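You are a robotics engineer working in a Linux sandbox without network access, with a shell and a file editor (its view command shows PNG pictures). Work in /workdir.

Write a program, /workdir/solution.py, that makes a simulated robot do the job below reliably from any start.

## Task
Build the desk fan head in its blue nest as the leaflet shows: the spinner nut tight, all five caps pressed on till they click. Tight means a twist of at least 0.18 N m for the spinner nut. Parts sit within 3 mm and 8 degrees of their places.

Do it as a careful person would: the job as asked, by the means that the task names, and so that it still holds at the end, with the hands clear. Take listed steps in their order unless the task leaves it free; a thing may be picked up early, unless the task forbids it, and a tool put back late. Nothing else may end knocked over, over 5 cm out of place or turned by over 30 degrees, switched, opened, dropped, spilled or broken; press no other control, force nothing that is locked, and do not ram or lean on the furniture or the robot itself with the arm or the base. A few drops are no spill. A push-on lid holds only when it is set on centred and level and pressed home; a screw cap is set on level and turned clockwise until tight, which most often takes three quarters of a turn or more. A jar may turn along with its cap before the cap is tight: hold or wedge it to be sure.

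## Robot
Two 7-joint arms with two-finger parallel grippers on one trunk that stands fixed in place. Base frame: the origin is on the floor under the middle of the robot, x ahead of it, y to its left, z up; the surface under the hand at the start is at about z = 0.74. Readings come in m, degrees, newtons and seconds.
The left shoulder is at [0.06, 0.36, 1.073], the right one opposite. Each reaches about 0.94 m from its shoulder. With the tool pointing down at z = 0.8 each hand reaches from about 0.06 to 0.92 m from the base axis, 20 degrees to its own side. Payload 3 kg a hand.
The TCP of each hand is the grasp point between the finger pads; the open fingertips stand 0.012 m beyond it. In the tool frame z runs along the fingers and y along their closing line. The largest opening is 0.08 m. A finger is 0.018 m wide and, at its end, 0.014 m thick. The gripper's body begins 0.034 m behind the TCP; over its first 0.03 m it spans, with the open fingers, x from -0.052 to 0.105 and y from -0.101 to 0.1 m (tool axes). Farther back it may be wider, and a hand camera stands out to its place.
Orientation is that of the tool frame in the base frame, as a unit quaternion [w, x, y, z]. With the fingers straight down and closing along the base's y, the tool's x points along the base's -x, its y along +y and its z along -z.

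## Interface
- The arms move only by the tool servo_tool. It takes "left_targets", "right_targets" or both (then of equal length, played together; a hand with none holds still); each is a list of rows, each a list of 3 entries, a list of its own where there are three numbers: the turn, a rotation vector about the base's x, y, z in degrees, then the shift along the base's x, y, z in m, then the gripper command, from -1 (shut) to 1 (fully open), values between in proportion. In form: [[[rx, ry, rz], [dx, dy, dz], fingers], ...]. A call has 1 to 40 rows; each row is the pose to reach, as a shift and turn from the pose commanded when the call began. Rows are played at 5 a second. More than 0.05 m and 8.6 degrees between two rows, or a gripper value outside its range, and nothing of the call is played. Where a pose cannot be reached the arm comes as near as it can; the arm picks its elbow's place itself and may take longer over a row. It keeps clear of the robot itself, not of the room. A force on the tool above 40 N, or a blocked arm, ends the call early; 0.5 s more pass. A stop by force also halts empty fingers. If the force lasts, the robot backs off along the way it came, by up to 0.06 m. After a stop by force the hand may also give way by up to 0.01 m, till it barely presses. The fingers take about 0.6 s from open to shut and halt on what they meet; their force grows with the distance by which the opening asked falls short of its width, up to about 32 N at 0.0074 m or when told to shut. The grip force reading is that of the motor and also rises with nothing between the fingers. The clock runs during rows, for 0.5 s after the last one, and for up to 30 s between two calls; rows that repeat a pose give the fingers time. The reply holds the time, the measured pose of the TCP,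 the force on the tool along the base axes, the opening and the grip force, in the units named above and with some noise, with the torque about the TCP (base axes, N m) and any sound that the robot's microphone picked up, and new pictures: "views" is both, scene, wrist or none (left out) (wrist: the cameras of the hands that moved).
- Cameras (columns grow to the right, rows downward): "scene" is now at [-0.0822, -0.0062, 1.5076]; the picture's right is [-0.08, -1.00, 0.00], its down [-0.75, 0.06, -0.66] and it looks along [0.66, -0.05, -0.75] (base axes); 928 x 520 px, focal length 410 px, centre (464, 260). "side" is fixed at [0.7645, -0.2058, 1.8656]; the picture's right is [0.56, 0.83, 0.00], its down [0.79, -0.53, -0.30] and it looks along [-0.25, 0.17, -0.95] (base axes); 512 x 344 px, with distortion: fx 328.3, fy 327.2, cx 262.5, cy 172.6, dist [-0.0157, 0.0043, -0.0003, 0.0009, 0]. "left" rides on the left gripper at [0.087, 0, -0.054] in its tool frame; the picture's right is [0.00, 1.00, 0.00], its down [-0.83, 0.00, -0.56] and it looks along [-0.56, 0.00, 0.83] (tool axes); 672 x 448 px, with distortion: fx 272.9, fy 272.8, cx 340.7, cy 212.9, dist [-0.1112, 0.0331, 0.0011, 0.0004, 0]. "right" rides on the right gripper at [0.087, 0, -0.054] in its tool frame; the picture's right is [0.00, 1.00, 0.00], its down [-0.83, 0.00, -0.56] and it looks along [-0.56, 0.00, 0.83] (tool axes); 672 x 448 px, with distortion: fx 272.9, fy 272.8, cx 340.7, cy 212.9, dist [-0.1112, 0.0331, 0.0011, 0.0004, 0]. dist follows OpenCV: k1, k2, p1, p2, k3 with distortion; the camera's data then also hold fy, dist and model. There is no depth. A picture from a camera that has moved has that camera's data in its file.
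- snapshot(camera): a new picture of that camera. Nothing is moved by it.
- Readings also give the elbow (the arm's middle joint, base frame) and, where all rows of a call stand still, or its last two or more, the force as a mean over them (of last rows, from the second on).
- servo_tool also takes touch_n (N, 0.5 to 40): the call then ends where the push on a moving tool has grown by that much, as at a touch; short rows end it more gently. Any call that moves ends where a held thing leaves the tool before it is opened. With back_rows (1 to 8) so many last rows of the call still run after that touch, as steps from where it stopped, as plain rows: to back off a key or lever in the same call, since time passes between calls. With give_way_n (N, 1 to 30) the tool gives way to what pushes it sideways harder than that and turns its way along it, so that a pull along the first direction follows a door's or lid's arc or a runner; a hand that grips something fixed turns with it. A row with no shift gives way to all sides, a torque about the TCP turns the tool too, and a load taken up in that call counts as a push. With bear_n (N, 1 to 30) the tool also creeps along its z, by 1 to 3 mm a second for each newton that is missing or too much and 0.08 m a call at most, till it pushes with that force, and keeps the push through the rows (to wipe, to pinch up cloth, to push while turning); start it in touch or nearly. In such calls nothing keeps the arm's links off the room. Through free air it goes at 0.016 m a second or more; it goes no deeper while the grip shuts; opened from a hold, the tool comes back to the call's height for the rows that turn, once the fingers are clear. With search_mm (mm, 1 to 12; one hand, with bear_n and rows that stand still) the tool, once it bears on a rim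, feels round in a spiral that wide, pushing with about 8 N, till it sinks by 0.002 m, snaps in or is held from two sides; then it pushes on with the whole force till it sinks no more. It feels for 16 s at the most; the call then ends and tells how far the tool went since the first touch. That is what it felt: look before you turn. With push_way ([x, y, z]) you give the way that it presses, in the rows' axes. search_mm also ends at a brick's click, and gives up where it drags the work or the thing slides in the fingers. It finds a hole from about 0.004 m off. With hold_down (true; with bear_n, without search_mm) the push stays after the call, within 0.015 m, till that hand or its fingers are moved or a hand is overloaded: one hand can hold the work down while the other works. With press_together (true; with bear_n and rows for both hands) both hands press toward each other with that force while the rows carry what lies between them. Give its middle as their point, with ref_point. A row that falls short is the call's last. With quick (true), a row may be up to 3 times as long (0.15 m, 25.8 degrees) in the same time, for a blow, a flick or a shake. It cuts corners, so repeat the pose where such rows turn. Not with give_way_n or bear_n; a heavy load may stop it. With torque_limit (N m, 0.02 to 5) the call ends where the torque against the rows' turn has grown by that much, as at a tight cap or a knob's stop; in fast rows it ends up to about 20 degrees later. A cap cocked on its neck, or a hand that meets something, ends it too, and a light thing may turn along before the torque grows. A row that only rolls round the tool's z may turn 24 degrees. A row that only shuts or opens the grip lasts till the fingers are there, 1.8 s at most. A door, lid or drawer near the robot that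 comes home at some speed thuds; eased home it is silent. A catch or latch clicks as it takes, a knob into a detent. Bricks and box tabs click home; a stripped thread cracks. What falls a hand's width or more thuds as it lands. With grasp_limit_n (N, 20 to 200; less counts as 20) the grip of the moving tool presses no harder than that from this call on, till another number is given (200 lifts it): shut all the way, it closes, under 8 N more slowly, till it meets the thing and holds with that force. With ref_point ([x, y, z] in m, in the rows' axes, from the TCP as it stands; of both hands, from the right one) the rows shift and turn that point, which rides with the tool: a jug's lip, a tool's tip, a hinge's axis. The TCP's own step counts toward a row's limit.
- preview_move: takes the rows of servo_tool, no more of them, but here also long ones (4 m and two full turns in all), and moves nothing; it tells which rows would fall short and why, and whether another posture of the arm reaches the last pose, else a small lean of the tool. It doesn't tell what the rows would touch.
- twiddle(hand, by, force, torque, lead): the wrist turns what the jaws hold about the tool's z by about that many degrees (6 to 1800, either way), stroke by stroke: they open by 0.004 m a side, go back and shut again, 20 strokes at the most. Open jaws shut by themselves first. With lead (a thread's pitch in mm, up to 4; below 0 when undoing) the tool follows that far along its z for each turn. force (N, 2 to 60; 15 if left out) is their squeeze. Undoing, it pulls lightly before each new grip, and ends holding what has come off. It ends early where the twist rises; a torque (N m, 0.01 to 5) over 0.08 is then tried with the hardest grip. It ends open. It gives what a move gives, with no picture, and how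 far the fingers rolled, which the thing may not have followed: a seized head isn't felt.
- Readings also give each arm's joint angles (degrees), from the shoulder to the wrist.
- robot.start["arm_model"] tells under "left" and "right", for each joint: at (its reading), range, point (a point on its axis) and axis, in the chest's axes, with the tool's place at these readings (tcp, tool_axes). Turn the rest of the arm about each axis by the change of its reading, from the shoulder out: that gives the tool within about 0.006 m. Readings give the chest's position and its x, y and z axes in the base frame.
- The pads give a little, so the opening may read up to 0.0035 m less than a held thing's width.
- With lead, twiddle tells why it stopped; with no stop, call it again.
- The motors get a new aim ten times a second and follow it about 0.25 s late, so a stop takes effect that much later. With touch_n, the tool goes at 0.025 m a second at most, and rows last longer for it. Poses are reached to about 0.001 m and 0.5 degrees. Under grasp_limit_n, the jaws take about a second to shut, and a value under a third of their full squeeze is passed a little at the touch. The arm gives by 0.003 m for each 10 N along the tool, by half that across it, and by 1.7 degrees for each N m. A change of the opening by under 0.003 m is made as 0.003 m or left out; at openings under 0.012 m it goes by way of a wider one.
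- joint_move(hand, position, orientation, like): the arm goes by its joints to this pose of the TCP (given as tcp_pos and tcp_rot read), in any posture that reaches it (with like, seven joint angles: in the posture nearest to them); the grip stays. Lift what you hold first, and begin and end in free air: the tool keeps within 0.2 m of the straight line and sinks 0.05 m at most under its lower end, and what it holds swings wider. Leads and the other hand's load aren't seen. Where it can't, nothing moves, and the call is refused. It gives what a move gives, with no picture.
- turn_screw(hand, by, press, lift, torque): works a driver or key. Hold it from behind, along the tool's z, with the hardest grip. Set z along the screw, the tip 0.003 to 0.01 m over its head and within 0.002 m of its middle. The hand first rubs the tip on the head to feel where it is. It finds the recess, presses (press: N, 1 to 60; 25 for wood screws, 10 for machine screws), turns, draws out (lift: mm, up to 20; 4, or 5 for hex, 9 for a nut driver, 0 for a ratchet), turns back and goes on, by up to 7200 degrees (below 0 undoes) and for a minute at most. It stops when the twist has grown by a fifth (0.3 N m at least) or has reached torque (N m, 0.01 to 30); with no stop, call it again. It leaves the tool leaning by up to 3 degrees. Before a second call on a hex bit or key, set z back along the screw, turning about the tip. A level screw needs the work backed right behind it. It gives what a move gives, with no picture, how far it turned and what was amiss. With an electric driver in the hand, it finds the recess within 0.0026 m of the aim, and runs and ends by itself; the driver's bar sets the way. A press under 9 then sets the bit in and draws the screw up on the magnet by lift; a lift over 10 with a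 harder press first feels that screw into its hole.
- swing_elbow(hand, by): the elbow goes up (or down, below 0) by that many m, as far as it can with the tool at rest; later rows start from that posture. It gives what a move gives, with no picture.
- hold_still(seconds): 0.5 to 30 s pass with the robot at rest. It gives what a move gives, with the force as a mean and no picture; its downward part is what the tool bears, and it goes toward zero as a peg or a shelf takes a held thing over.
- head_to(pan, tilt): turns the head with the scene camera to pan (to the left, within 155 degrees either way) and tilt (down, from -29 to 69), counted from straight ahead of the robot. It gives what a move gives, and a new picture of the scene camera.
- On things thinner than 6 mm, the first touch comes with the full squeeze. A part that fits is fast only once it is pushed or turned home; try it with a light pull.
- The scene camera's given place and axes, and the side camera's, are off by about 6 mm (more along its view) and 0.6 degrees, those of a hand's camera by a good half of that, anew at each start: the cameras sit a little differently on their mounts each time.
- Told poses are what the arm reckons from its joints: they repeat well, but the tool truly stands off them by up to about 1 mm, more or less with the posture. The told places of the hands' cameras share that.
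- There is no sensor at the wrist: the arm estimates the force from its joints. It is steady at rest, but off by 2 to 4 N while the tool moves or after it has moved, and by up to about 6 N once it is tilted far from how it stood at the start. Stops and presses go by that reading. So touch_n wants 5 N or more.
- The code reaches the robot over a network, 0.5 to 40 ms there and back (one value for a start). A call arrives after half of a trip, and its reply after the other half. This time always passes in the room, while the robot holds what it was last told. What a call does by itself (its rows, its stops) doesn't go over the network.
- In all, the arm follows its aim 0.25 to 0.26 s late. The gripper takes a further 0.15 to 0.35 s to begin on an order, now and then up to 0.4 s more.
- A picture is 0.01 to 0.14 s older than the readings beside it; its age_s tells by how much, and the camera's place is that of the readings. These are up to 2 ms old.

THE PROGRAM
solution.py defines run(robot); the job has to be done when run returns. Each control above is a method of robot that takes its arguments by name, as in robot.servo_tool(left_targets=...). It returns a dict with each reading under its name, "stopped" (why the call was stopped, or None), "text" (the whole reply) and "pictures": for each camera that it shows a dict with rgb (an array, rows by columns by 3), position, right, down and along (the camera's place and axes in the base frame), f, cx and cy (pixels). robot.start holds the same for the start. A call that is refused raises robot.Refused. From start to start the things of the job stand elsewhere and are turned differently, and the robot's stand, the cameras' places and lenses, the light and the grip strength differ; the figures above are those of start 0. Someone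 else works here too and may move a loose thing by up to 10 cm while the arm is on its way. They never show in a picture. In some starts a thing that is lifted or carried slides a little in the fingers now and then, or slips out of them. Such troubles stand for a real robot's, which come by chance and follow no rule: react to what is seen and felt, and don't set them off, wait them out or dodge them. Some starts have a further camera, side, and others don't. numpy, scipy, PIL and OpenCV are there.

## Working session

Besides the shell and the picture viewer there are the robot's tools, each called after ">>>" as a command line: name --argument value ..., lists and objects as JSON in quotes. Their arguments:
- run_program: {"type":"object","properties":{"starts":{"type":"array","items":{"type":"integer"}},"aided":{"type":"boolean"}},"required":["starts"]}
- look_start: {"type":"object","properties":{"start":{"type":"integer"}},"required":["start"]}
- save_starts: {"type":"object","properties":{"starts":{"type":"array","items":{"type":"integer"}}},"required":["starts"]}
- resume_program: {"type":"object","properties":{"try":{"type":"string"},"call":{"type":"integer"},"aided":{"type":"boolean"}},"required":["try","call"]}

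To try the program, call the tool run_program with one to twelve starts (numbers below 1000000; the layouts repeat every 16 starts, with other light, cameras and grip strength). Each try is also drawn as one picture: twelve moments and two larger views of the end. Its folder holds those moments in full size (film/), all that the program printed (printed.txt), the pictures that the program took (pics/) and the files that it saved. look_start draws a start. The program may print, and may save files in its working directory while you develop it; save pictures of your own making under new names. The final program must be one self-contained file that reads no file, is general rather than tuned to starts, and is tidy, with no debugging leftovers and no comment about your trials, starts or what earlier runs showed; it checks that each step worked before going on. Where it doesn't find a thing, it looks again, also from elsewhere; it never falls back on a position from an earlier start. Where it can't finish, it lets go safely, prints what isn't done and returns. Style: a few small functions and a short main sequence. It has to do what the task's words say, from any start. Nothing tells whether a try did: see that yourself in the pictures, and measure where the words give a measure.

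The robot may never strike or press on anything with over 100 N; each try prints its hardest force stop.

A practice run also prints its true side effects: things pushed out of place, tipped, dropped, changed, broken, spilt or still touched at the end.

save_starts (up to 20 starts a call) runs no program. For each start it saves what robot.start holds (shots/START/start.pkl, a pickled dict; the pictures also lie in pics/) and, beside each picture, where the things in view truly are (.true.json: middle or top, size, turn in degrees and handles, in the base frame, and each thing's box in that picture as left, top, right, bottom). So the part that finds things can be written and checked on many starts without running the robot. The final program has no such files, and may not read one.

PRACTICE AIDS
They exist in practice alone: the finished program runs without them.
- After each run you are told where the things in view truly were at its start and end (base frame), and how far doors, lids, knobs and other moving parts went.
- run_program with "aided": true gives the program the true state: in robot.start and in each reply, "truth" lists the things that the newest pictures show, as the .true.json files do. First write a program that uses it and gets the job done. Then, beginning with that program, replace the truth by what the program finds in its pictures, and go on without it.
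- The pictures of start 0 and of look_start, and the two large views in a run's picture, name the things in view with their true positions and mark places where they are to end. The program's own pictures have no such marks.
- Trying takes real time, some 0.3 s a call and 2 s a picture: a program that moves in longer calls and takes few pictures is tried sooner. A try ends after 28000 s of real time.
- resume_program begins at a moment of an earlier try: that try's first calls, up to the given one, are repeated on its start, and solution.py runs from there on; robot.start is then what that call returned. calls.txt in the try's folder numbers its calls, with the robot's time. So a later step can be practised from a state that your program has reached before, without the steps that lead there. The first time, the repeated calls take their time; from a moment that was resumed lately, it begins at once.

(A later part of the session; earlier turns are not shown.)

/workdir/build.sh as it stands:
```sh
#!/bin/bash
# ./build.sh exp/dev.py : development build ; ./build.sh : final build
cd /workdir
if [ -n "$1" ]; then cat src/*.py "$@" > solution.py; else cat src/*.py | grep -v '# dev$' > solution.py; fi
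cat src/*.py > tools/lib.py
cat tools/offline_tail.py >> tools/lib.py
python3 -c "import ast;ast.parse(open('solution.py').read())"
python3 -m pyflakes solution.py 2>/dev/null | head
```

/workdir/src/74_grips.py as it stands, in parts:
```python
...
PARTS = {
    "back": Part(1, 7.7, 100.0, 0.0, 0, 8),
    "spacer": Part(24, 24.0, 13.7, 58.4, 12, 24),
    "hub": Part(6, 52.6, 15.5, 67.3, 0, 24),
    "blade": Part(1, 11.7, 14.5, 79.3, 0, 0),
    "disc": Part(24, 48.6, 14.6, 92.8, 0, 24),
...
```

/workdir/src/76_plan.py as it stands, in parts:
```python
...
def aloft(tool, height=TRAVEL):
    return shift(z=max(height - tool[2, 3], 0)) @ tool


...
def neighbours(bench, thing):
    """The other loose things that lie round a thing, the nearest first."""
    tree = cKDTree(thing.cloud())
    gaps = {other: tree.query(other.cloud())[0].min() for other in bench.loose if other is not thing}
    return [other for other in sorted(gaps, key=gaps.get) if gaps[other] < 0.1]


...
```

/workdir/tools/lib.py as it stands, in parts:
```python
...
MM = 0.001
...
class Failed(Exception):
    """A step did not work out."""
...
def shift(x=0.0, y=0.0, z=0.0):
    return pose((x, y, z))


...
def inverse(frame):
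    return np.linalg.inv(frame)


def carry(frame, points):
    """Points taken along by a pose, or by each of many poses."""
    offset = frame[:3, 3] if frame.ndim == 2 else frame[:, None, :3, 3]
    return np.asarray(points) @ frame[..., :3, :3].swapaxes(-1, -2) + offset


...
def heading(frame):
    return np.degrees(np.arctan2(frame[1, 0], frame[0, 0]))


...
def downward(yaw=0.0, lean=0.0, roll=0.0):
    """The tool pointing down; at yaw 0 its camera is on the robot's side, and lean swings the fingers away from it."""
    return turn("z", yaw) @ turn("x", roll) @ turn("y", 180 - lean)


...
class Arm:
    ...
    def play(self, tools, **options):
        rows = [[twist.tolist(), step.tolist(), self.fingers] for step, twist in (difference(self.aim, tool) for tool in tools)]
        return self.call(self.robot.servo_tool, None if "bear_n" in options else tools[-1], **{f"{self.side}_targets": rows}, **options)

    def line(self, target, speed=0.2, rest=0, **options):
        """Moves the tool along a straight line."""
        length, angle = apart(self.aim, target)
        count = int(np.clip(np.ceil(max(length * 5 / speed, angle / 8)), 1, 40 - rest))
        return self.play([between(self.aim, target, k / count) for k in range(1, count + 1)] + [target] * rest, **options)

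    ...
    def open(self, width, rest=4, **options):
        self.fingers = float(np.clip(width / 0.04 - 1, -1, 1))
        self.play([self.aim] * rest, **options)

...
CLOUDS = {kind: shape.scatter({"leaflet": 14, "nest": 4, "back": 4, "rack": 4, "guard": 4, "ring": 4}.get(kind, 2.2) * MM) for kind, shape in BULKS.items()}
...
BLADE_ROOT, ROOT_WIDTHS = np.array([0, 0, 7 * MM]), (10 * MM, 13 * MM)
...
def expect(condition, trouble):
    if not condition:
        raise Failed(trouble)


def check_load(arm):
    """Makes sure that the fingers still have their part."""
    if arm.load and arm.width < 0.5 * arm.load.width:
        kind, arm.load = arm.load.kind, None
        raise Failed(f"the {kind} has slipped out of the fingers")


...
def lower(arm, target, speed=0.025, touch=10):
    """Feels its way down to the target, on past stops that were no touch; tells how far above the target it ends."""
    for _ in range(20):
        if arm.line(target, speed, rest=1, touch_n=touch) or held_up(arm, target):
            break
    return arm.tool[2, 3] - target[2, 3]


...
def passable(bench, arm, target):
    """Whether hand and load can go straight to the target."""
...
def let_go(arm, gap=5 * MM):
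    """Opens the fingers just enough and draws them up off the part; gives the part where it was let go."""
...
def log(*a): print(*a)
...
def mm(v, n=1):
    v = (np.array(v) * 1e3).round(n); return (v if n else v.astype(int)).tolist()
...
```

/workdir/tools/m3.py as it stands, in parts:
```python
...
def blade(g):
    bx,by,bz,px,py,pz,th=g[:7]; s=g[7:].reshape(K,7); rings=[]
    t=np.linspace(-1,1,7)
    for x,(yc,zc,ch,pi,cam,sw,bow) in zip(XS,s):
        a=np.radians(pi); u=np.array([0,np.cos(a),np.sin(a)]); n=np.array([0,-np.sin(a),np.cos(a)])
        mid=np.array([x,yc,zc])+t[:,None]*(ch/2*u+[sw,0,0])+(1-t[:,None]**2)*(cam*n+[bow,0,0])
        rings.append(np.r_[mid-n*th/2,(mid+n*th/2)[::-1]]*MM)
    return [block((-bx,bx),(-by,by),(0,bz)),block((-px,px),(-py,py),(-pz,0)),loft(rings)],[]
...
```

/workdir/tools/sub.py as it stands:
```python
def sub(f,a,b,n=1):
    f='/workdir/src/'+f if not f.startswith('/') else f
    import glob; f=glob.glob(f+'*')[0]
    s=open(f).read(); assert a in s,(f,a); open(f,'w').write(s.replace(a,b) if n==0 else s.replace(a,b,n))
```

```bash
cd /workdir && cp tmp/src_045/74_grips.py tmp/src_045/76_plan.py src/ && cd tools && python3 - <<'EOF'
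from sub import sub
sub('74', '''def pinching_grips(blade):
    """Grips that pinch a blade however it lies; to turn one over, the fingers should point from its root toward its tip."""
''','''def holds_firmly(tool, width):
    """Whether a pinch takes a blade by its root, from end to end, or squarely across the widest part of its vane."""
    if width < 28 * MM:
        return tool[0, 3] < 10 * MM and carry(inverse(tool), BLADE_ROOT)[2] < 12.5 * MM
    along, across = np.abs(tool[:2, 1])
    return along > 0.85 and across < 0.33 and width > 55 * MM or along < 0.25 and tool[0, 3] > 30 * MM


def pinching_grips(blade, firm=True):
    """Grips that pinch a blade however it lies; to turn one over, the fingers should point from its root toward its tip."""
''')
sub('74', '''        if at_root or skew < 0.35 and extent < width + 3 * MM:
            tool = inverse(blade.frame) @ tool @ shift(y=strip[:, 1].min() + extent / 2)
''','''        tool = inverse(blade.frame) @ tool @ shift(y=strip[:, 1].min() + extent / 2)
        if (at_root or skew < 0.35 and extent < width + 3 * MM) and holds_firmly(tool, width) == firm:
''')
sub('76', '''    yield [(next_to, any_grips, None) for other in in_the_way for next_to in neighbours(bench, other)[:2]]
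''','''    yield [(next_to, any_grips, None) for other in in_the_way for next_to in neighbours(bench, other)[:2]]
    yield [(thing, lambda blade: pinching_grips(blade, firm=False), None) for thing in things if thing.kind == "blade"]
''')
sub('85', '''    arm.open(0, 9, grasp_limit_n=20)
    arm.open(0, 4, grasp_limit_n=200)
    log('  shut', mm(arm.width), mm(widths))  # dev
''','''    height = arm.tool[2, 3]
    for rows, force in ((9, 20), (4, 200)):
        arm.open(0, rows, grasp_limit_n=force)
        expect(arm.tool[2, 3] < height + 3 * MM, f"the {thing.kind} is jammed under the fingers")
    log('  shut', mm(arm.width), mm(widths))  # dev
''')
sub('85', '''def press_home(arm, cap):
    """Presses a cap that stands on its seat with the tips of the shut fingers, harder and harder until it snaps home."""
    hover = arm.aim
    arm.open(0, 5)
    tip = np.array([np.clip(-50 * hover[2, 0], -7, 7), 0, 11.5]) * MM
    tool = shift(*carry(cap.frame, (0, 0, CLOUDS[cap.kind][:, 2].max())) - carry(hover, tip)) @ hover
    arm.line(aloft(tool, hover[2, 3]), 0.03)
    if lower(arm, shift(z=-4 * MM) @ tool, 0.015, 6) > 0.5 * MM:
        for force in (15, 22, 28, 30):
            if not arm.snapped:
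                arm.play([arm.aim] * 8, bear_n=force, push_way=[0, 0, -1])
        if not arm.snapped:
            arm.line(shift(z=-3 * MM) @ arm.aim, 0.005, touch_n=6)
''','''def pressing_pose(cap, attitude):
    """The shut fingers' tips on a cap. Leaning ones would cock it toward the hand, so they press on its far rim."""
    tip = np.array([np.clip(-60 * attitude[2, 0], -11.5, 11.5), 0, 11.5]) * MM
    return shift(*carry(cap.frame, (0, 0, CLOUDS[cap.kind][:, 2].max())) - carry(attitude, tip)) @ attitude


def press_home(bench, arm, cap):
    """Presses a cap that stands on its seat, squarely if the arm can, harder and harder until it snaps home."""
    hover = arm.aim
    arm.open(0, 5)
    tool = pressing_pose(cap, downward(heading(hover) + 180))
    if not passable(bench, arm, shift(z=10 * MM) @ tool):
        tool = pressing_pose(cap, hover)
    arm.line(shift(z=15 * MM) @ tool, 0.03, rest=1)
    if lower(arm, shift(z=-4 * MM) @ tool, 0.015, 6) > 0.5 * MM:
        for force in (15, 22, 28, 30):
            if not arm.snapped:
                arm.play([arm.aim] * 8, bear_n=force, push_way=[0, 0, -1])
''')
sub('85', '''    arm.line(aloft(arm.aim, hover[2, 3]), 0.05)
    arm.open(PARTS[cap.kind].width * MM + 5 * MM)
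    arm.line(hover, 0.03, rest=1)
''','''    arm.line(shift(z=22 * MM) @ arm.aim, 0.05, rest=1)
    arm.aim = arm.tool
    arm.open(PARTS[cap.kind].width * MM + 5 * MM)
    arm.line(hover, 0.03, rest=1)
''')
sub('85', 'press_home(arm, thing)', 'press_home(bench, arm, thing)')
sub('80', '''    arm.line(shift(z=15 * MM) @ arm.aim, 0.04)
''','''    free = arm.line(shift(z=15 * MM) @ arm.aim, 0.04)
    check_load(arm)
    if arm.load and not free:
        bench.loose.append(let_go(arm))
        raise Failed(f"the {bench.loose[-1].kind} is caught on something")
''')
EOF
cd .. && cat src/30_view* src/70_find*
```

```text
# ---------------------------------------------------------------- pictures

def camera_pose(picture):
    axes = np.array([picture["right"], picture["down"], picture["along"]]).T
    return pose(picture["position"], Rotation.from_matrix(axes).as_matrix())


class View:
    """A picture of a hand's camera with the poses of camera and tool; screens are the shapes that block its sight."""

    def __init__(self, picture, camera, tool, width):
        self.rgb = np.array(picture["rgb"], np.float32)
        self.camera, self.tool, self.width = camera, tool, width
        self.screens = [(finger_shape(width), tool)]
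        self.focal = np.array([picture["f"], picture.get("fy", picture["f"])])
        self.centre = np.array([picture["cx"], picture["cy"]]) - 0.5
        self.lens = np.array(picture.get("dist", np.zeros(5)), float)

    def project(self, points):
        local = (np.asarray(points) - self.camera[:3, 3]) @ self.camera[:3, :3]
        x, y = np.moveaxis(np.clip(local[..., :2] / np.maximum(local[..., 2:], 1e-3), -4, 4), -1, 0)
        k1, k2, p1, p2, k3 = self.lens
        r2 = x * x + y * y
        gain = 1 + r2 * (k1 + r2 * (k2 + r2 * k3))
        bent = [x * gain + 2 * p1 * x * y + p2 * (r2 + 2 * x * x), y * gain + p1 * (r2 + 2 * y * y) + 2 * p2 * x * y]
        return np.stack(bent, -1) * self.focal + self.centre

    def rays(self, pixels):
        scaled = ((np.asarray(pixels, float) - self.centre) / self.focal).reshape(-1, 1, 2)
        flat = cv2.undistortPointsIter(scaled, np.eye(3), self.lens, None, None, (3, 30, 1e-9)).reshape(-1, 2)
        return unit(np.c_[flat, np.ones(len(flat))]) @ self.camera[:3, :3].T

    def on_level(self, pixels, height):
        rays, eye = self.rays(pixels), self.camera[:3, 3]
        return eye + rays * (height - eye[2]) / np.minimum(rays[:, 2:], -1e-3)

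    def inside(self, pixels, margin=0):
        return ((pixels >= margin) & (pixels <= np.array(self.rgb.shape[1::-1]) - 1 - margin)).all(-1)


def sample(image, pixels):
    """The image at these (rows, columns, 2) positions, interpolated."""
    grid = np.asarray(pixels, np.float32)
    return cv2.remap(image, grid[..., 0], grid[..., 1], cv2.INTER_LINEAR, borderMode=cv2.BORDER_REPLICATE)



# ---------------------------------------------------------------- finding things

def band(x, y, inner, outer):
    return (np.hypot(x, y) >= inner) & (np.hypot(x, y) < outer)


def lugs(x, y, radius):
    return band(np.abs(x) - STUDS[0, 0], np.abs(y) - STUDS[0, 1], 0, radius)


def rim_sign(x, y):
    return band(x, y, 80, 85) | lugs(x, y, 7), band(x, y, 88, 95) & ~lugs(x, y, 11)


def hub_sign(x, y):
    holes = band(x, y, 0, 5) | band(x, y, 16, 22) & (np.abs(wrap(np.degrees(np.arctan2(y, x)), 60)) < 13)
    return holes, band(x, y, 0, 25) & ~holes


def rack_sign(x, y):
    plate = (np.abs(x) < 35) & (np.abs(y) < 168)
    return plate, (np.abs(x) < 60) & (np.abs(y) < 193) & ~plate


def leaflet_sign(x, y):
    sheet = (np.abs(x - 12) < 12) & (np.abs(y) < 212)
    return sheet, (np.abs(x + 3) < 27) & (np.abs(y) < 240) & ~sheet


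def round_sign(hole, radius):
    return lambda x, y: (band(x, y, hole + 0.5 * bool(hole), radius), band(x, y, 0, hole - 1) | band(x, y, radius + 5, radius + 8))


# For each kind as seen from above: its colour, the height (mm) at which it shows, a function that gives the areas with and
# without that colour, the grid's cell (mm) and the turns to try.
SIGNS = {
    "back": (dark, 72, rim_sign, 2, range(-45, 45, 3)),
    "leaflet": (cream, 4, leaflet_sign, 4, range(-30, 31, 2)),
    "rack": (cream, 10, rack_sign, 3, range(-90, 90, 3)),
    "ring": (YELLOW, 28, rim_sign, 2, range(-45, 45, 3)),
    "guard": (dark, 3, rim_sign, 2, range(-45, 45, 3)),
    "disc": (ORANGE, 9, round_sign(4.6, 24), 1.5, [0]),
    "hub": (dark, 12, hub_sign, 1.5, range(-30, 30, 6)),
    "nut": (dark, 14, round_sign(0, 14), 1.5, [0]),
    "spacer": (white, 9, round_sign(6, 12), 1.5, [0]),
    "centre cap": (YELLOW, 9, round_sign(0, 17), 1.5, [0]),
    "stud cap": (RED, 12, round_sign(0, 7), 1.5, [0]),
    "blade": (ORANGE, 12, lambda x, y: (band(x, y, 0, 20), None), 3, [0]),
}


def shade(view, screens, grow=7):
    """1 where any of these shapes is in the picture, else 0."""
    mask = np.zeros(view.rgb.shape[:2], np.float32)
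    for shape, frame in screens:
        mask[silhouette(view, shape, frame)] = 1
    return cv2.dilate(mask, np.ones((grow, grow)))


def screens_of(things, kinds):
    return [(thing.bulk, thing.frame) for thing in things if thing.kind in kinds]


def raised(things):
    """The shapes of the things that stand high enough to hide the bench behind them."""
    return [(thing.bulk, thing.frame) for thing in things if thing.kind == "back" or thing.on_fan()]


def top_view(views, area, height, cell, things=(), blank=()):
    """The area as seen from straight above, sharp at that height, with the bench at grey 128: places, colours and cover.

    The blank shapes and what no view shows come out as plain bench.
    """
    ticks = [np.arange(low, high, cell * MM) for low, high in area]
    places = np.stack([*np.meshgrid(*ticks, indexing="ij"), np.full([len(axis) for axis in ticks], TABLE + height * MM)], -1)
    colours, cover = 128e-12, 1e-12
    for view in views:
        pixels = view.project(places)
        free = (1 - shade(view, view.screens + screens_of(things, ["leaflet"]))) * (1 - 0.999 * shade(view, raised(things) + screens_of(things, ["guard"])))
        weight = unit(view.camera[:3, 3] - places)[..., 2] ** 14 * view.inside(pixels, 2) * sample(free, pixels)
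        if (weight > 1e-4).any():
            picture = sample(view.rgb, pixels)
            picture *= 128 / np.median(picture[weight > 1e-4][:, 1])
            picture += (128 - picture) * sample(shade(view, blank, 5), pixels)[..., None]
            colours, cover = colours + picture * weight[..., None], cover + weight
    return places, np.broadcast_to(colours / np.expand_dims(cover, -1), places.shape), cover


def candidates(kind, views, area, things, count):
    """The likeliest poses of a kind of thing in the area, with their scores, away from the known things."""
    colour, height, sign, cell, yaws = SIGNS[kind]
    wider = np.array(area) + np.array([-1, 1]) * (0.1 if len(yaws) > 10 else 0.03)
    places, picture, _ = top_view(views, wider, height, cell, things, raised(things) + screens_of(things, ["disc", "blade"] * (kind == "blade")))
    ticks = np.arange(-(252 // cell), 252 // cell + 1) * cell
    grid = np.stack([*np.meshgrid(ticks, ticks, indexing="ij"), np.zeros((len(ticks),) * 2)], -1)
    scores, shown = [], np.float32(colour(picture))
    for yaw in yaws:
        on, off = sign(*np.moveaxis(carry(turn("z", -yaw), grid), -1, 0)[:2])
        kernel = on / on.sum() - (0 if off is None else off / off.sum())
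        trim = int(min(np.flatnonzero(kernel.any(axis))[0] for axis in (0, 1))) - 1
        scores.append(cv2.filter2D(shown, -1, kernel[trim:-trim, trim:-trim], borderType=cv2.BORDER_CONSTANT))
    best = np.max(scores, 0)
    allowed = ((places[..., :2] >= np.array(area)[:, 0]) & (places[..., :2] <= np.array(area)[:, 1])).all(-1)
    peaks = np.argwhere(allowed & (best > 0.08) & (best == cv2.dilate(best, np.ones((11, 11)))))
    low = cloud_of(thing for thing in things if kind != "blade" or thing.kind == "leaflet")
    low = low[low[:, 2] < TABLE + 45 * MM, :2]
    peaks = [(i, j) for i, j in sorted(peaks.tolist(), key=lambda peak: -best[tuple(peak)])[:60]
             if np.linalg.norm(low - places[i, j, :2], axis=1).min() > 5 * MM][:count]
    return [(shift(*places[i, j, :2], TABLE) @ turn("z", yaws[np.argmax([score[i, j] for score in scores])]), best[i, j]) for i, j in peaks]


def best_views(views, place, things=(), count=3):
    """The views that show this place most steeply and freely."""
    around = place + circle(20 * MM, 0, 6)

    def worth(view):
        eye, seen = view.camera[:3, 3], view.inside(view.project(around), 6)
        for shape, frame in view.screens + screens_of(things, ["back", "leaflet"]):
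            seen &= ~shape.hides(carry(inverse(frame), eye), carry(inverse(frame), around))
        return (seen.mean() + 0.05 * view.inside(view.project(place))) * unit(eye - place)[2] ** 2

    ranked = sorted(((worth(view), index) for index, view in enumerate(views)), reverse=True)[:count]
    return [views[index] for value, index in ranked if value > 0.3 * ranked[0][0]]


def refine(thing, views, things):
    """Fits a thing to the views; gives its pose and how well they agree."""
    freedom = {"blade": (3, 3, 3, 6, 6, 6), "rack": (3, 3, 1, 0, 0, 1), "back": (4, 4, 5, 0, 0, 3)}
    freedom, pivot = freedom.get(thing.kind, (4, 4, 0.7, 0, 0, 3 * (len(SIGNS[thing.kind][4]) > 1))), thing.frame
    if thing.kind in SMALL_PARTS[:-1] and (tilt(thing.frame) > 3 or abs(thing.frame[2, 3] - TABLE) > 2 * MM):
        freedom, pivot = (4, 4, 4, 10, 10, 10), shift(*thing.middle())
    near = [other for other in things if other is not thing and (other.kind == "rack" or np.linalg.norm(other.middle() - thing.middle()) < 0.08)]
    return locate(best_views(views, thing.middle(), things), thing.shape, [thing.frame], freedom, screens_of(near, set(SHAPES) - {"back"}), pivot=pivot)


def search_blade(views, middle, things):
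    """The pose in which a blade near this place covers the most orange."""
    points = CLOUDS["blade"]
    patches = [Patch(view, middle, ORANGE, view.screens + screens_of(things, ["rack"]), ignore=shade(view, screens_of(things, ["blade", "disc"]), 3))
               for view in best_views(views, middle, things)]
    resting = [turn("z", yaw) @ rest for yaw in range(0, 360, 15) for rest in (LYING, np.eye(4))]
    seeds = np.concatenate([resting * 4, poses(np.zeros((1200, 3)), Rotation.random(1200, 0).as_rotvec(degrees=True))]) @ shift(*-MIDDLES["blade"])
    random = np.random.default_rng(0)
    seeds[:, :2, 3] += middle[:2] + random.normal(size=(len(seeds), 2)) * 4 * MM
    seeds[:, 2, 3] += max(TABLE, middle[2] - 20 * MM) - carry(seeds, points[::9])[..., 2].min(1) + (random.random(len(seeds)) < 0.35) * 10 * MM

    def score(frames):
        sunk = np.maximum(TABLE - carry(frames, points[::9])[..., 2].min(1) - MM, 0) / MM
        return sum(patch.score(points, frames) for patch in patches) / max(len(patches), 1) - 30 * sunk

    return evolve(score, seeds, MIDDLES["blade"], np.array([3, 3, 3, 10, 10, 10]))[0]


def tumbled(kind, middle):
    """Poses of a round part in all sorts of attitudes about this middle."""
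    attitudes = [turn("z", yaw) for yaw in (0, 15, 30, 45)[:4 if kind == "hub" else 1]]
    attitudes += [turn("z", yaw) @ turn("y", pitch) for pitch, step in ((40, 60), (90, 30), (140, 60), (180, 360))[:4 if kind in HOLES else 2]
                  for yaw in range(0, 360, step)]
    return shift(*middle) @ attitudes @ shift(*-MIDDLES[kind])


def hole_evidence(kind, frame, views):
    """Above 0 if the views that face them show a part's holes where this pose has them, below 0 if they do not."""
    if kind not in HOLES:
        return 0
    facing = [view for view in views if unit(carry(inverse(frame), view.camera[:3, 3])) @ HOLES[kind].side_a[0] > 0.4]
    return locate(facing, HOLES[kind], [frame], (0.3,) * 6, reaches=(2,))[1] - 0.4 if facing else 0


def identify(thing, views, things):
    """Like refine, for a thing that may have tumbled into another attitude."""
    fits = [refine(thing, views, things)]
    if thing.kind not in SMALL_PARTS or thing.kind == "blade" and fits[0][1] > 0.55:
        return fits[0]
    middle, others = thing.at(fits[0][0]).middle(), [other for other in things if other is not thing]
    guesses = [search_blade(views, middle, others)] if thing.kind == "blade" else tumbled(thing.kind, middle)
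    fits += [refine(thing.at(guess), views, others) for guess in guesses]
    views = best_views(views, middle, things)
    worths = [agreement + 0.5 * hole_evidence(thing.kind, frame, views) for frame, agreement in fits]
    log('     ', 0, [(round(tilt(f)), round(float(a), 2), round(float(w), 2)) for (f, a), w in zip(fits, worths) if w > max(worths) - 0.15])  # dev
    return fits[np.argmax(worths)] if max(worths) > worths[0] + 0.07 else fits[0]


def blob_strength(view, colour, radius, blank, places):
    """How much each place looks like the middle of a blob of this colour and size, leaving out the blank shapes."""
    shown, pixels = np.float32(colour(view.rgb) * (1 - shade(view, view.screens + blank, 5))), view.project(places)
    size, inside = radius * view.focal[0] / (view.camera[2, 3] - np.median(places[:, 2])), view.inside(pixels)
    shown, steps = cv2.GaussianBlur(shown, (0, 0), 0.7 * size), np.round(circle(2.3 * size, 0, 16)[:8, :2]).astype(int)
    blobs = shown - np.max([np.roll(shown, step, (0, 1)) + np.roll(shown, -step, (0, 1)) for step in steps], 0) / 2
    columns, rows = (np.round(pixels) * inside[:, None]).astype(int).T
    return 1.6 * blobs[rows, columns] * inside


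def colour_spots(kind, views, area, things, count):
    """The places on the bench or on the known things at which several views show this kind's colour."""
    colour, radius = SIGNS[kind][0], CLOUDS[kind][:, 1].max()
    floor = np.stack(np.meshgrid(*(np.arange(low, high, 3 * MM) for low, high in area), [TABLE]), -1).reshape(-1, 3)
    places = np.r_[floor, cloud_of(thing for thing in things if thing.kind != "leaflet")] + (0, 0, MIDDLES[kind][2])
    places = places[((places[:, :2] >= np.array(area)[:, 0]) & (places[:, :2] <= np.array(area)[:, 1])).all(1)]
    alike = ["leaflet"] + ["rack", "back"] * (colour is white) + [other for other, sign in SIGNS.items() if sign[0] is colour]
    blank = [(thing.bulk if colour is dark else thing.shape, thing.frame) for thing in things if thing.kind in alike]
    scores, spots = np.sort([blob_strength(view, colour, radius, blank, places) for view in views], 0)[-3:].mean(0), []
    while len(spots) < count and scores.max() > 0.1:
        spots.append(places[scores.argmax()])
        log('   spot', kind, mm(spots[-1]), round(scores.max(), 2))  # dev
        scores[np.linalg.norm(places - spots[-1], axis=1) < 1.5 * radius] = 0
    return spots


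def find(kind, views, area, things, least=0.35):
    """One more thing of this kind on the bench, besides the known things, that agrees at least so well with the views, or None."""
    found = []
    for frame, score in candidates(kind, views, area, things, 4):
        if kind == "leaflet":
            return Thing(kind, frame) if score > 0.3 else None
        if kind == "blade":
            frame = search_blade(views, frame[:3, 3] + (0, 0, 12 * MM), things)
        for guess in [frame, frame @ turn("z", 180)][:1 + (kind == "rack")]:
            fitted, agreement = refine(Thing(kind, guess), views, things)
            log('   cand', kind, show(fitted), round(score, 2), round(agreement, 2))  # dev
            found += [(agreement + score, Thing(kind, fitted))] * int(agreement > least and agreement + score > 2 * least)
        if found and (kind == "blade" or score > 0.5 and agreement > 0.6):
            break
    return max(found, key=lambda entry: entry[0])[1] if found else None


def bench_area(views, back):
    """The limits in x and y of the grey top round the fan."""
    centre = back.frame[:2, 3]
    places, picture, cover = top_view(views, ((centre[0] - 0.4, centre[0] + 0.2), (centre[1] - 0.8, centre[1] + 0.8)), 0, 5)
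    picture = cv2.blur(picture, (3, 3))
    tint = np.abs(2 * picture[..., 1] - picture[..., 0] - picture[..., 2]) / (picture[..., 1] + 1)
    grey = np.where((tint < 0.045) & (picture[..., 1] > 85), 1.0, -1.0) * (cover > 1e-6)
    rows, columns = np.cumsum(grey[:, 70:-70].mean(1)), np.cumsum(grey[50:].mean(0))
    return (places[rows[:60].argmin(), 0, 0], centre[0] + 0.3), (places[0, columns[:130].argmin(), 1], places[0, 190 + columns[190:].argmax(), 1])
```

```bash
cd /workdir && ./build.sh exp/dev.py && df -h /workdir | tail -1 && du -sh runs && cd tools && (timeout 560 python3 sym.py 0 1 3 5 7 9 11 13 15 > ../tmp/symA.txt 2>&1 & timeout 560 python3 sym.py 0 0 2 4 6 8 10 12 14 > ../tmp/symB.txt 2>&1; wait); cut -c1-260 ../tmp/symA.txt ../tmp/symB.txt
```

```text
/dev/vda        252G  3.4G   78G   5% /
1.9G	runs
1 {back r0.0->[-55,-360]},{cap r2.4/24->[-70,-555]},{b r3.1->[-5,-267]},{b l3.6->[-1,445]},{cap l4.2/-30->[-40,240]},OK 84s
3 {b l1.0->[-1,390]},{b l3.9/-12->[0,390]},OK 40s
5 {back r0.0->[-10,-555]},{b r1.8/24->[-75,-274]},{nut r2.8/24->[-70,-405]},OK 75s
7 {b l2.4->[-25,481]},{b r2.7->[-85,-403]},OK 61s
9 {b l0.4->[-35,459]},{b r3.7->[-16,-420]},OK 62s
11 {b r0.6/-12->[103,235]},{b l2.1->[7,403]},{cap l5.1/-30->[-35,255]},OK 47s
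13 {b l1.8/-24->[-1,385]},OK 32s
15 {b r3.2->[-43,385]},{b l3.5->[-15,436]},{b l3.6->[-8,437]},OK 56s
0 {b l2.7->[-105,492]},{b r2.7/-12->[68,-366]},OK 50s
2 {b l0.4->[10,423]},OK 40s
4 {b l4.0/-12->[137,440]},{b l3.7->[-19,395]},{b l3.8/-12->[0,445]},OK 81s
6 {b r4.2/-12->[-52,-358]},{b l4.3/-12->[-97,539]},{b l8.2/-12->[-34,430]},OK 63s
8 {b r3.4->[-45,-414]},OK 50s
10 {spacer r4.8/6->[-85,-240]},{b r5.9/24->[5,-408]},OK 59s
12 {back r0.0->[-85,-360]},{hub r4.1/30->[-85,-555]},{b l2.5->[-5,364]},{b l4.6->[-5,364]},OK 56s
14 {b l0.4->[10,378]},{b r1.6/24->[-95,-291]},{b l2.8/-12->[-11,333]},OK 47s
```

>>> run_program --starts '[56,57,58,59,60,61,62,63]' --aided true

```text
start 56: the program ran to its end; ended at 1993 s after 1150 calls; force stops 0; side effects: none; picture: runs/051_start56/film.png
truly, at the start (base frame, m): spacer ring middle [0.443, -0.329, 0.744], turned 170.0 degrees; impeller hub middle [0.515, -0.556, 0.746], turned 169.0 degrees; fan blade middle [0.495, 0.29, 0.756], turned -16.0 degrees; fan blade middle [0.483, 0.416, 0.748], turned -54.0 degrees; fan blade middle [0.618, 0.346, 0.748], turned -147.0 degrees; fan blade middle [0.632, 0.296, 0.748], turned -7.0 degrees; fan blade middle [0.465, -0.13, 0.748], turned -15.0 degrees; fan blade middle [0.472, 0.065, 0.769], turned 0.0 degrees; clamp disc middle [0.625, -0.225, 0.744], turned 150.0 degrees; rim ring middle [0.662, 0.138, 0.755], turned 20.0 degrees; wire front guard middle [0.686, -0.399, 0.759], turned -174.0 degrees; spinner nut middle [0.779, -0.22, 0.748], turned 177.0 degrees; stud cap middle [0.45, -0.054, 0.747], turned 45.0 degrees; stud cap middle [0.477, -0.286, 0.747], turned -114.0 degrees; stud cap middle [0.526, 0.14, 0.747], turned -129.0 degrees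; stud cap middle [0.513, -0.341, 0.747], turned 17.0 degrees
truly, at the end (base frame, m): spacer ring middle [0.606, -0.07, 0.802], turned 59.0 degrees; impeller hub middle [0.605, -0.07, 0.813], turned 152.0 degrees; fan blade middle [0.606, -0.114, 0.826], turned -88.0 degrees; fan blade middle [0.567, -0.05, 0.826], turned 152.0 degrees; fan blade middle [0.603, -0.027, 0.826], turned 92.0 degrees; fan blade middle [0.568, -0.093, 0.826], turned -148.0 degrees; fan blade middle [0.642, -0.048, 0.826], turned 31.0 degrees; fan blade middle [0.643, -0.091, 0.826], turned -28.0 degrees; clamp disc middle [0.605, -0.071, 0.837], turned 40.0 degrees; rim ring middle [0.605, -0.07, 0.829], turned 0.0 degrees; wire front guard middle [0.605, -0.07, 0.863], turned 90.0 degrees; spinner nut middle [0.605, -0.07, 0.85], turned 128.0 degrees; stud cap middle [0.541, -0.006, 0.855], turned 30.0 degrees; stud cap middle [0.541, -0.134, 0.855], turned -162.0 degrees; stud cap middle [0.669, -0.134, 0.855], turned 154.0 degrees; stud cap middle [0.669, -0.006, 0.855], turned -120.0 degrees
the blade cannot be set in as it is held
the stud cap is not where it was
the centre cap has slipped out of the fingers
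the fan head is built

start 57: the program ran to its end; ended at 1824 s after 1037 calls; force stops 0; side effects: none; picture: runs/051_start57/film.png
truly, at the start (base frame, m): spacer ring middle [0.583, -0.256, 0.744], turned 87.0 degrees; impeller hub middle [0.548, -0.319, 0.746], turned -20.0 degrees; fan blade middle [0.537, 0.507, 0.748], turned -112.0 degrees; fan blade middle [0.521, 0.315, 0.769], turned 0.0 degrees; fan blade middle [0.462, 0.223, 0.749], turned -94.0 degrees; fan blade middle [0.799, 0.092, 0.748], turned -128.0 degrees; fan blade middle [0.573, 0.161, 0.751], turned -133.0 degrees; fan blade middle [0.497, -0.026, 0.748], turned -3.0 degrees; clamp disc middle [0.735, -0.487, 0.744], turned 7.0 degrees; rim ring middle [0.729, 0.32, 0.755], turned -111.0 degrees; wire front guard middle [0.716, -0.296, 0.759], turned -78.0 degrees; spinner nut middle [0.679, 0.126, 0.748], turned -130.0 degrees; stud cap middle [0.515, -0.088, 0.747], turned 74.0 degrees; stud cap middle [0.568, -0.188, 0.747], turned -15.0 degrees; stud cap middle [0.58, -0.141, 0.747], turned 73.0 degrees; stud cap middle [0.474, -0.415, 0.747], turned -73.0 degrees
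truly, at the end (base frame, m): impeller hub middle [0.655, -0.02, 0.813], turned -91.0 degrees; fan blade middle [0.618, 0.002, 0.826], turned 149.0 degrees; fan blade middle [0.693, 0.001, 0.826], turned 29.0 degrees; fan blade middle [0.617, -0.041, 0.826], turned -151.0 degrees; fan blade middle [0.656, 0.023, 0.826], turned 89.0 degrees; fan blade middle [0.693, -0.042, 0.826], turned -31.0 degrees; fan blade middle [0.655, -0.064, 0.826], turned -91.0 degrees; clamp disc middle [0.655, -0.02, 0.837], turned 167.0 degrees; rim ring middle [0.655, -0.02, 0.829], turned -90.0 degrees; wire front guard middle [0.656, -0.02, 0.863], turned -90.0 degrees; spinner nut middle [0.655, -0.02, 0.85], turned -173.0 degrees; stud cap middle [0.719, 0.044, 0.855], turned 91.0 degrees; stud cap middle [0.591, -0.084, 0.855], turned -156.0 degrees; stud cap middle [0.719, -0.084, 0.855], turned -2.0 degrees; centre cap middle [0.656, -0.02, 0.882], turned 42.0 degrees
the fan head is built

start 58: the program ran to its end; ended at 2334 s after 1321 calls; force stops 0; side effects: none; picture: runs/051_start58/film.png
truly, at the start (base frame, m): spacer ring middle [0.793, -0.048, 0.744], turned -33.0 degrees; impeller hub middle [0.738, -0.511, 0.746], turned -85.0 degrees; fan blade middle [0.522, 0.315, 0.769], turned 0.0 degrees; fan blade middle [0.644, 0.063, 0.748], turned -17.0 degrees; fan blade middle [0.521, 0.215, 0.769], turned 0.0 degrees; fan blade middle [0.613, 0.356, 0.748], turned -62.0 degrees; fan blade middle [0.504, 0.385, 0.748], turned -3.0 degrees; fan blade middle [0.522, 0.065, 0.769], turned 0.0 degrees; clamp disc middle [0.553, -0.406, 0.744], turned -170.0 degrees; rim ring middle [0.728, 0.207, 0.755], turned -87.0 degrees; wire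 front guard middle [0.724, -0.345, 0.759], turned -83.0 degrees; spinner nut middle [0.478, -0.515, 0.748], turned 171.0 degrees; stud cap middle [0.598, 0.214, 0.747], turned 106.0 degrees; stud cap middle [0.506, -0.337, 0.747], turned 94.0 degrees; stud cap middle [0.758, 0.044, 0.747], turned -140.0 degrees; stud cap middle [0.568, -0.491, 0.747], turned -168.0 degrees
truly, at the end (base frame, m): spacer ring middle [0.656, -0.07, 0.802], turned 58.0 degrees; impeller hub middle [0.655, -0.07, 0.813], turned -151.0 degrees; fan blade middle [0.618, -0.091, 0.826], turned -151.0 degrees; fan blade middle [0.618, -0.048, 0.826], turned 149.0 degrees; fan blade middle [0.655, -0.026, 0.826], turned 90.0 degrees; fan blade middle [0.655, -0.113, 0.826], turned -90.0 degrees; fan blade middle [0.693, -0.048, 0.826], turned 29.0 degrees; fan blade middle [0.693, -0.092, 0.826], turned -31.0 degrees; clamp disc middle [0.656, -0.07, 0.837], turned 170.0 degrees; rim ring middle [0.655, -0.069, 0.829], turned -90.0 degrees; wire front guard middle [0.655, -0.069, 0.863], turned -90.0 degrees; spinner nut middle [0.655, -0.07, 0.85], turned 43.0 degrees; stud cap middle [0.719, -0.006, 0.855], turned -88.0 degrees; stud cap middle [0.719, -0.134, 0.855], turned -113.0 degrees; stud cap middle [0.591, -0.134, 0.855], turned -152.0 degrees; stud cap middle [0.591, -0.006, 0.855], turned -6.0 degrees
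the spacer has slipped out of the fingers
the spacer is not where it was put
the fingers did not get hold of the blade
the ring has slipped out of the fingers
the fan head is built

start 59: the program ran to its end; ended at 2376 s after 1321 calls; force stops 0; side effects: fh blade3 on the floor; picture: runs/051_start59/film.png
truly, at the start (base frame, m): spacer ring middle [0.447, -0.516, 0.744], turned -80.0 degrees; impeller hub middle [0.439, -0.32, 0.746], turned 50.0 degrees; fan blade middle [0.421, 0.266, 0.769], turned 0.0 degrees; fan blade middle [0.421, 0.216, 0.769], turned 0.0 degrees; fan blade middle [0.497, 0.239, 0.748], turned -96.0 degrees; fan blade middle [0.399, 0.4, 0.748], turned 76.0 degrees; fan blade middle [0.446, 0.086, 0.756], turned 154.0 degrees; fan blade middle [0.61, 0.316, 0.748], turned 136.0 degrees; clamp disc middle [0.422, -0.591, 0.744], turned -110.0 degrees; rim ring middle [0.639, 0.138, 0.755], turned -85.0 degrees; wire front guard middle [0.652, -0.419, 0.759], turned 114.0 degrees; spinner nut middle [0.444, -0.429, 0.748], turned 123.0 degrees; stud cap middle [0.708, -0.19, 0.747], turned -176.0 degrees; stud cap middle [0.383, -0.077, 0.747], turned -70.0 degrees; stud cap middle [0.495, -0.422, 0.747], turned -38.0 degrees; stud cap middle [0.445, -0.121, 0.747], turned 141.0 degrees
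truly, at the end (base frame, m): spacer ring middle [0.53, 0.271, 0.794], turned -75.0 degrees; impeller hub middle [0.53, 0.271, 0.805], turned -44.0 degrees; fan blade middle [0.561, 0.241, 0.818], turned -44.0 degrees; fan blade middle [0.499, 0.301, 0.818], turned 136.0 degrees; fan blade middle [0.541, 0.313, 0.818], turned 76.0 degrees; fan blade middle [0.13, 0.296, 0.008], turned -115.0 degrees; fan blade middle [0.572, 0.283, 0.818], turned 16.0 degrees; fan blade middle [0.519, 0.229, 0.818], turned -104.0 degrees; clamp disc middle [0.422, -0.591, 0.744], turned -110.0 degrees; rim ring middle [0.639, 0.138, 0.755], turned -85.0 degrees; wire front guard middle [0.652, -0.419, 0.759], turned 114.0 degrees; spinner nut middle [0.444, -0.429, 0.748], turned 123.0 degrees; stud cap middle [0.708, -0.19, 0.747], turned -176.0 degrees; stud cap middle [0.383, -0.077, 0.747], turned -70.0 degrees; stud cap middle [0.495, -0.422, 0.747], turned -38.0 degrees; stud cap middle [0.445, -0.121, 0.747], turned 141.0 degrees
the fingers did not get hold of the blade
the fingers did not get hold of the blade
the blade has slipped out of the fingers
no blade can be taken
no blade can be taken
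the blade is not where it was
no blade can be taken
no blade can be taken
no blade can be taken
no blade can be taken
the back does not go in
the back is not where it was
the back is not where it was
the back is not where it was
the back is not where it was
the back is not where it was
the back is not where it was
not done: back, spacer, hub, blade, blade, blade, blade, blade, blade, disc, nut, ring, guard, stud cap, stud cap, stud cap, stud cap, centre cap

start 60: the program ran to its end; ended at 2161 s after 1213 calls; force stops 0; side effects: none; picture: runs/051_start60/film.png
truly, at the start (base frame, m): spacer ring middle [0.846, -0.241, 0.744], turned 132.0 degrees; impeller hub middle [0.903, -0.139, 0.746], turned -74.0 degrees; fan blade middle [0.646, 0.444, 0.748], turned -5.0 degrees; fan blade middle [0.743, 0.378, 0.748], turned -95.0 degrees; fan blade middle [0.621, 0.215, 0.769], turned 0.0 degrees; fan blade middle [0.715, 0.246, 0.748], turned 70.0 degrees; fan blade middle [0.721, 0.077, 0.748], turned 64.0 degrees; fan blade middle [0.654, 0.077, 0.756], turned 107.0 degrees; clamp disc middle [0.749, -0.558, 0.744], turned 20.0 degrees; rim ring middle [0.868, 0.19, 0.755], turned -174.0 degrees; wire front guard middle [0.843, -0.381, 0.759], turned 6.0 degrees; spinner nut middle [0.627, -0.523, 0.748], turned -71.0 degrees; stud cap middle [0.61, -0.162, 0.747], turned -94.0 degrees; stud cap middle [0.747, 0.149, 0.747], turned 64.0 degrees; stud cap middle [0.697, -0.341, 0.747], turned -70.0 degrees; stud cap middle [0.638, -0.004, 0.747], turned 134.0 degrees
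truly, at the end (base frame, m): spacer ring middle [0.754, -0.071, 0.802], turned -93.0 degrees; impeller hub middle [0.755, -0.071, 0.813], turned -32.0 degrees; fan blade middle [0.716, -0.091, 0.826], turned -151.0 degrees; fan blade middle [0.791, -0.093, 0.826], turned -32.0 degrees; fan blade middle [0.718, -0.048, 0.826], turned 148.0 degrees; fan blade middle [0.756, -0.027, 0.826], turned 88.0 degrees; fan blade middle [0.793, -0.05, 0.826], turned 28.0 degrees; fan blade middle [0.753, -0.114, 0.826], turned -92.0 degrees; clamp disc middle [0.755, -0.071, 0.837], turned -164.0 degrees; rim ring middle [0.754, -0.071, 0.829], turned 180.0 degrees; wire front guard middle [0.754, -0.07, 0.863], turned 180.0 degrees; spinner nut middle [0.755, -0.071, 0.85], turned 124.0 degrees; stud cap middle [0.819, -0.135, 0.855], turned -154.0 degrees; stud cap middle [0.691, -0.006, 0.855], turned -40.0 degrees; stud cap middle [0.691, -0.134, 0.855], turned 52.0 degrees; stud cap middle [0.819, -0.007, 0.855], turned -149.0 degrees
the blade cannot be set in as it is held
the fan head is built

start 61: the program ran to its end; ended at 1811 s after 1016 calls; force stops 0; side effects: none; picture: runs/051_start61/film.png
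truly, at the start (base frame, m): spacer ring middle [0.587, -0.021, 0.744], turned 34.0 degrees; impeller hub middle [0.5, -0.322, 0.746], turned 65.0 degrees; fan blade middle [0.584, 0.05, 0.748], turned 84.0 degrees; fan blade middle [0.679, 0.225, 0.748], turned 56.0 degrees; fan blade middle [0.521, 0.065, 0.769], turned 0.0 degrees; fan blade middle [0.521, 0.015, 0.769], turned 0.0 degrees; fan blade middle [0.521, -0.035, 0.769], turned 0.0 degrees; fan blade middle [0.501, -0.221, 0.748], turned -150.0 degrees; clamp disc middle [0.583, -0.545, 0.744], turned 79.0 degrees; rim ring middle [0.753, 0.012, 0.755], turned 127.0 degrees; wire front guard middle [0.757, -0.486, 0.759], turned 124.0 degrees; spinner nut middle [0.456, -0.094, 0.748], turned -68.0 degrees; stud cap middle [0.451, 0.053, 0.747], turned -33.0 degrees; stud cap middle [0.712, -0.337, 0.747], turned -116.0 degrees; stud cap middle [0.444, -0.014, 0.747], turned 60.0 degrees; stud cap middle [0.525, -0.154, 0.747], turned -64.0 degrees
truly, at the end (base frame, m): spacer ring middle [0.655, -0.22, 0.802], turned -135.0 degrees; impeller hub middle [0.655, -0.22, 0.813], turned 26.0 degrees; fan blade middle [0.657, -0.177, 0.826], turned 87.0 degrees; fan blade middle [0.69, -0.245, 0.826], turned -35.0 degrees; fan blade middle [0.652, -0.264, 0.826], turned -94.0 degrees; fan blade middle [0.619, -0.196, 0.826], turned 146.0 degrees; fan blade middle [0.694, -0.201, 0.826], turned 26.0 degrees; fan blade middle [0.616, -0.24, 0.826], turned -154.0 degrees; clamp disc middle [0.655, -0.22, 0.837], turned -98.0 degrees; rim ring middle [0.655, -0.221, 0.829], turned 89.0 degrees; wire front guard middle [0.654, -0.22, 0.863], turned -91.0 degrees; spinner nut middle [0.655, -0.22,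 0.85], turned 59.0 degrees; stud cap middle [0.59, -0.283, 0.855], turned -4.0 degrees; stud cap middle [0.72, -0.157, 0.855], turned -165.0 degrees; stud cap middle [0.718, -0.285, 0.855], turned -136.0 degrees; stud cap middle [0.592, -0.156, 0.855], turned 115.0 degrees
the blade cannot be set in as it is held
the centre cap is not where it was
the fan head is built

start 62: the program ran to its end; ended at 1992 s after 1145 calls; force stops 1, the hardest at 40 N; side effects: none; picture: runs/051_start62/film.png
truly, at the start (base frame, m): spacer ring middle [0.672, -0.229, 0.744], turned 151.0 degrees; impeller hub middle [0.686, -0.385, 0.746], turned -167.0 degrees; fan blade middle [0.728, 0.358, 0.748], turned -141.0 degrees; fan blade middle [0.67, 0.267, 0.752], turned -143.0 degrees; fan blade middle [0.564, 0.304, 0.755], turned -63.0 degrees; fan blade middle [0.621, 0.165, 0.769], turned 0.0 degrees; fan blade middle [0.608, -0.12, 0.748], turned 134.0 degrees; fan blade middle [0.61, 0.048, 0.76], turned 86.0 degrees; clamp disc middle [0.714, -0.515, 0.744], turned -49.0 degrees; rim ring middle [0.865, 0.164, 0.755], turned -127.0 degrees; wire front guard middle [0.854, -0.336, 0.759], turned -1.0 degrees; spinner nut middle [0.598, -0.327, 0.748], turned 118.0 degrees; stud cap middle [0.685, 0.13, 0.747], turned 127.0 degrees; stud cap middle [0.73, -0.196, 0.747], turned -46.0 degrees; stud cap middle [0.638, -0.177, 0.747], turned 138.0 degrees; stud cap middle [0.712, 0.096, 0.747], turned -178.0 degrees
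truly, at the end (base frame, m): spacer ring middle [0.755, -0.071, 0.802], turned 179.0 degrees; impeller hub middle [0.755, -0.071, 0.813], turned 30.0 degrees; fan blade middle [0.792, -0.049, 0.826], turned 30.0 degrees; fan blade middle [0.717, -0.092, 0.826], turned -150.0 degrees; fan blade middle [0.792, -0.093, 0.826], turned -30.0 degrees; fan blade middle [0.717, -0.049, 0.826], turned 150.0 degrees; fan blade middle [0.755, -0.114, 0.826], turned -90.0 degrees; fan blade middle [0.755, -0.028, 0.826], turned 90.0 degrees; clamp disc middle [0.755, -0.071, 0.837], turned -54.0 degrees; rim ring middle [0.755, -0.07, 0.829], turned -90.0 degrees; wire front guard middle [0.755, -0.07, 0.863], turned 0.0 degrees; spinner nut middle [0.755, -0.07, 0.85], turned -119.0 degrees; stud cap middle [0.691, -0.006, 0.855], turned 99.0 degrees; stud cap middle [0.819, -0.006, 0.855], turned -79.0 degrees; stud cap middle [0.691, -0.134, 0.855], turned 109.0 degrees; stud cap middle [0.819, -0.134, 0.855], turned 169.0 degrees
the spacer is not where it was
the fingers did not get hold of the blade
the fan head is built

start 63: the program ran to its end; ended at 2083 s after 1203 calls; force stops 0; side effects: none; picture: runs/051_start63/film.png
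truly, at the start (base frame, m): spacer ring middle [0.566, -0.015, 0.744], turned -170.0 degrees; impeller hub middle [0.767, -0.184, 0.746], turned -137.0 degrees; fan blade middle [0.397, 0.125, 0.747], turned 107.0 degrees; fan blade middle [0.57, 0.1, 0.748], turned 65.0 degrees; fan blade middle [0.564, 0.31, 0.748], turned 30.0 degrees; fan blade middle [0.46, 0.318, 0.748], turned -109.0 degrees; fan blade middle [0.424, -0.064, 0.748], turned -88.0 degrees; fan blade middle [0.696, -0.007, 0.748], turned -28.0 degrees; clamp disc middle [0.454, -0.432, 0.744], turned 9.0 degrees; rim ring middle [0.724, 0.119, 0.755], turned 89.0 degrees; wire front guard middle [0.697, -0.516, 0.759], turned 64.0 degrees; spinner nut middle [0.456, -0.151, 0.748], turned -146.0 degrees; stud cap middle [0.742, -0.328, 0.747], turned 39.0 degrees; stud cap middle [0.77, -0.286, 0.747], turned 17.0 degrees; stud cap middle [0.692, -0.35, 0.747], turned -7.0 degrees; stud cap middle [0.409, -0.345, 0.747], turned 24.0 degrees
truly, at the end (base frame, m): spacer ring middle [0.605, -0.17, 0.802], turned 179.0 degrees; impeller hub middle [0.605, -0.17, 0.813], turned 90.0 degrees; fan blade middle [0.642, -0.148, 0.826], turned 30.0 degrees; fan blade middle [0.567, -0.149, 0.826], turned 150.0 degrees; fan blade middle [0.642, -0.191, 0.826], turned -30.0 degrees; fan blade middle [0.604, -0.126, 0.826], turned 90.0 degrees; fan blade middle [0.605, -0.213, 0.826], turned -90.0 degrees; fan blade middle [0.568, -0.192, 0.826], turned -150.0 degrees; clamp disc middle [0.605, -0.17, 0.837], turned -115.0 degrees; rim ring middle [0.605, -0.169, 0.829], turned 90.0 degrees; wire front guard middle [0.605, -0.17, 0.863], turned 90.0 degrees; spinner nut middle [0.605, -0.17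, 0.85], turned 34.0 degrees; stud cap middle [0.541, -0.106, 0.855], turned 25.0 degrees; stud cap middle [0.669, -0.106, 0.855], turned 65.0 degrees; stud cap middle [0.541, -0.234, 0.855], turned 66.0 degrees; stud cap middle [0.669, -0.234, 0.855], turned -21.0 degrees
the fingers did not get hold of the blade
the blade is caught on something
the fan head is built
```

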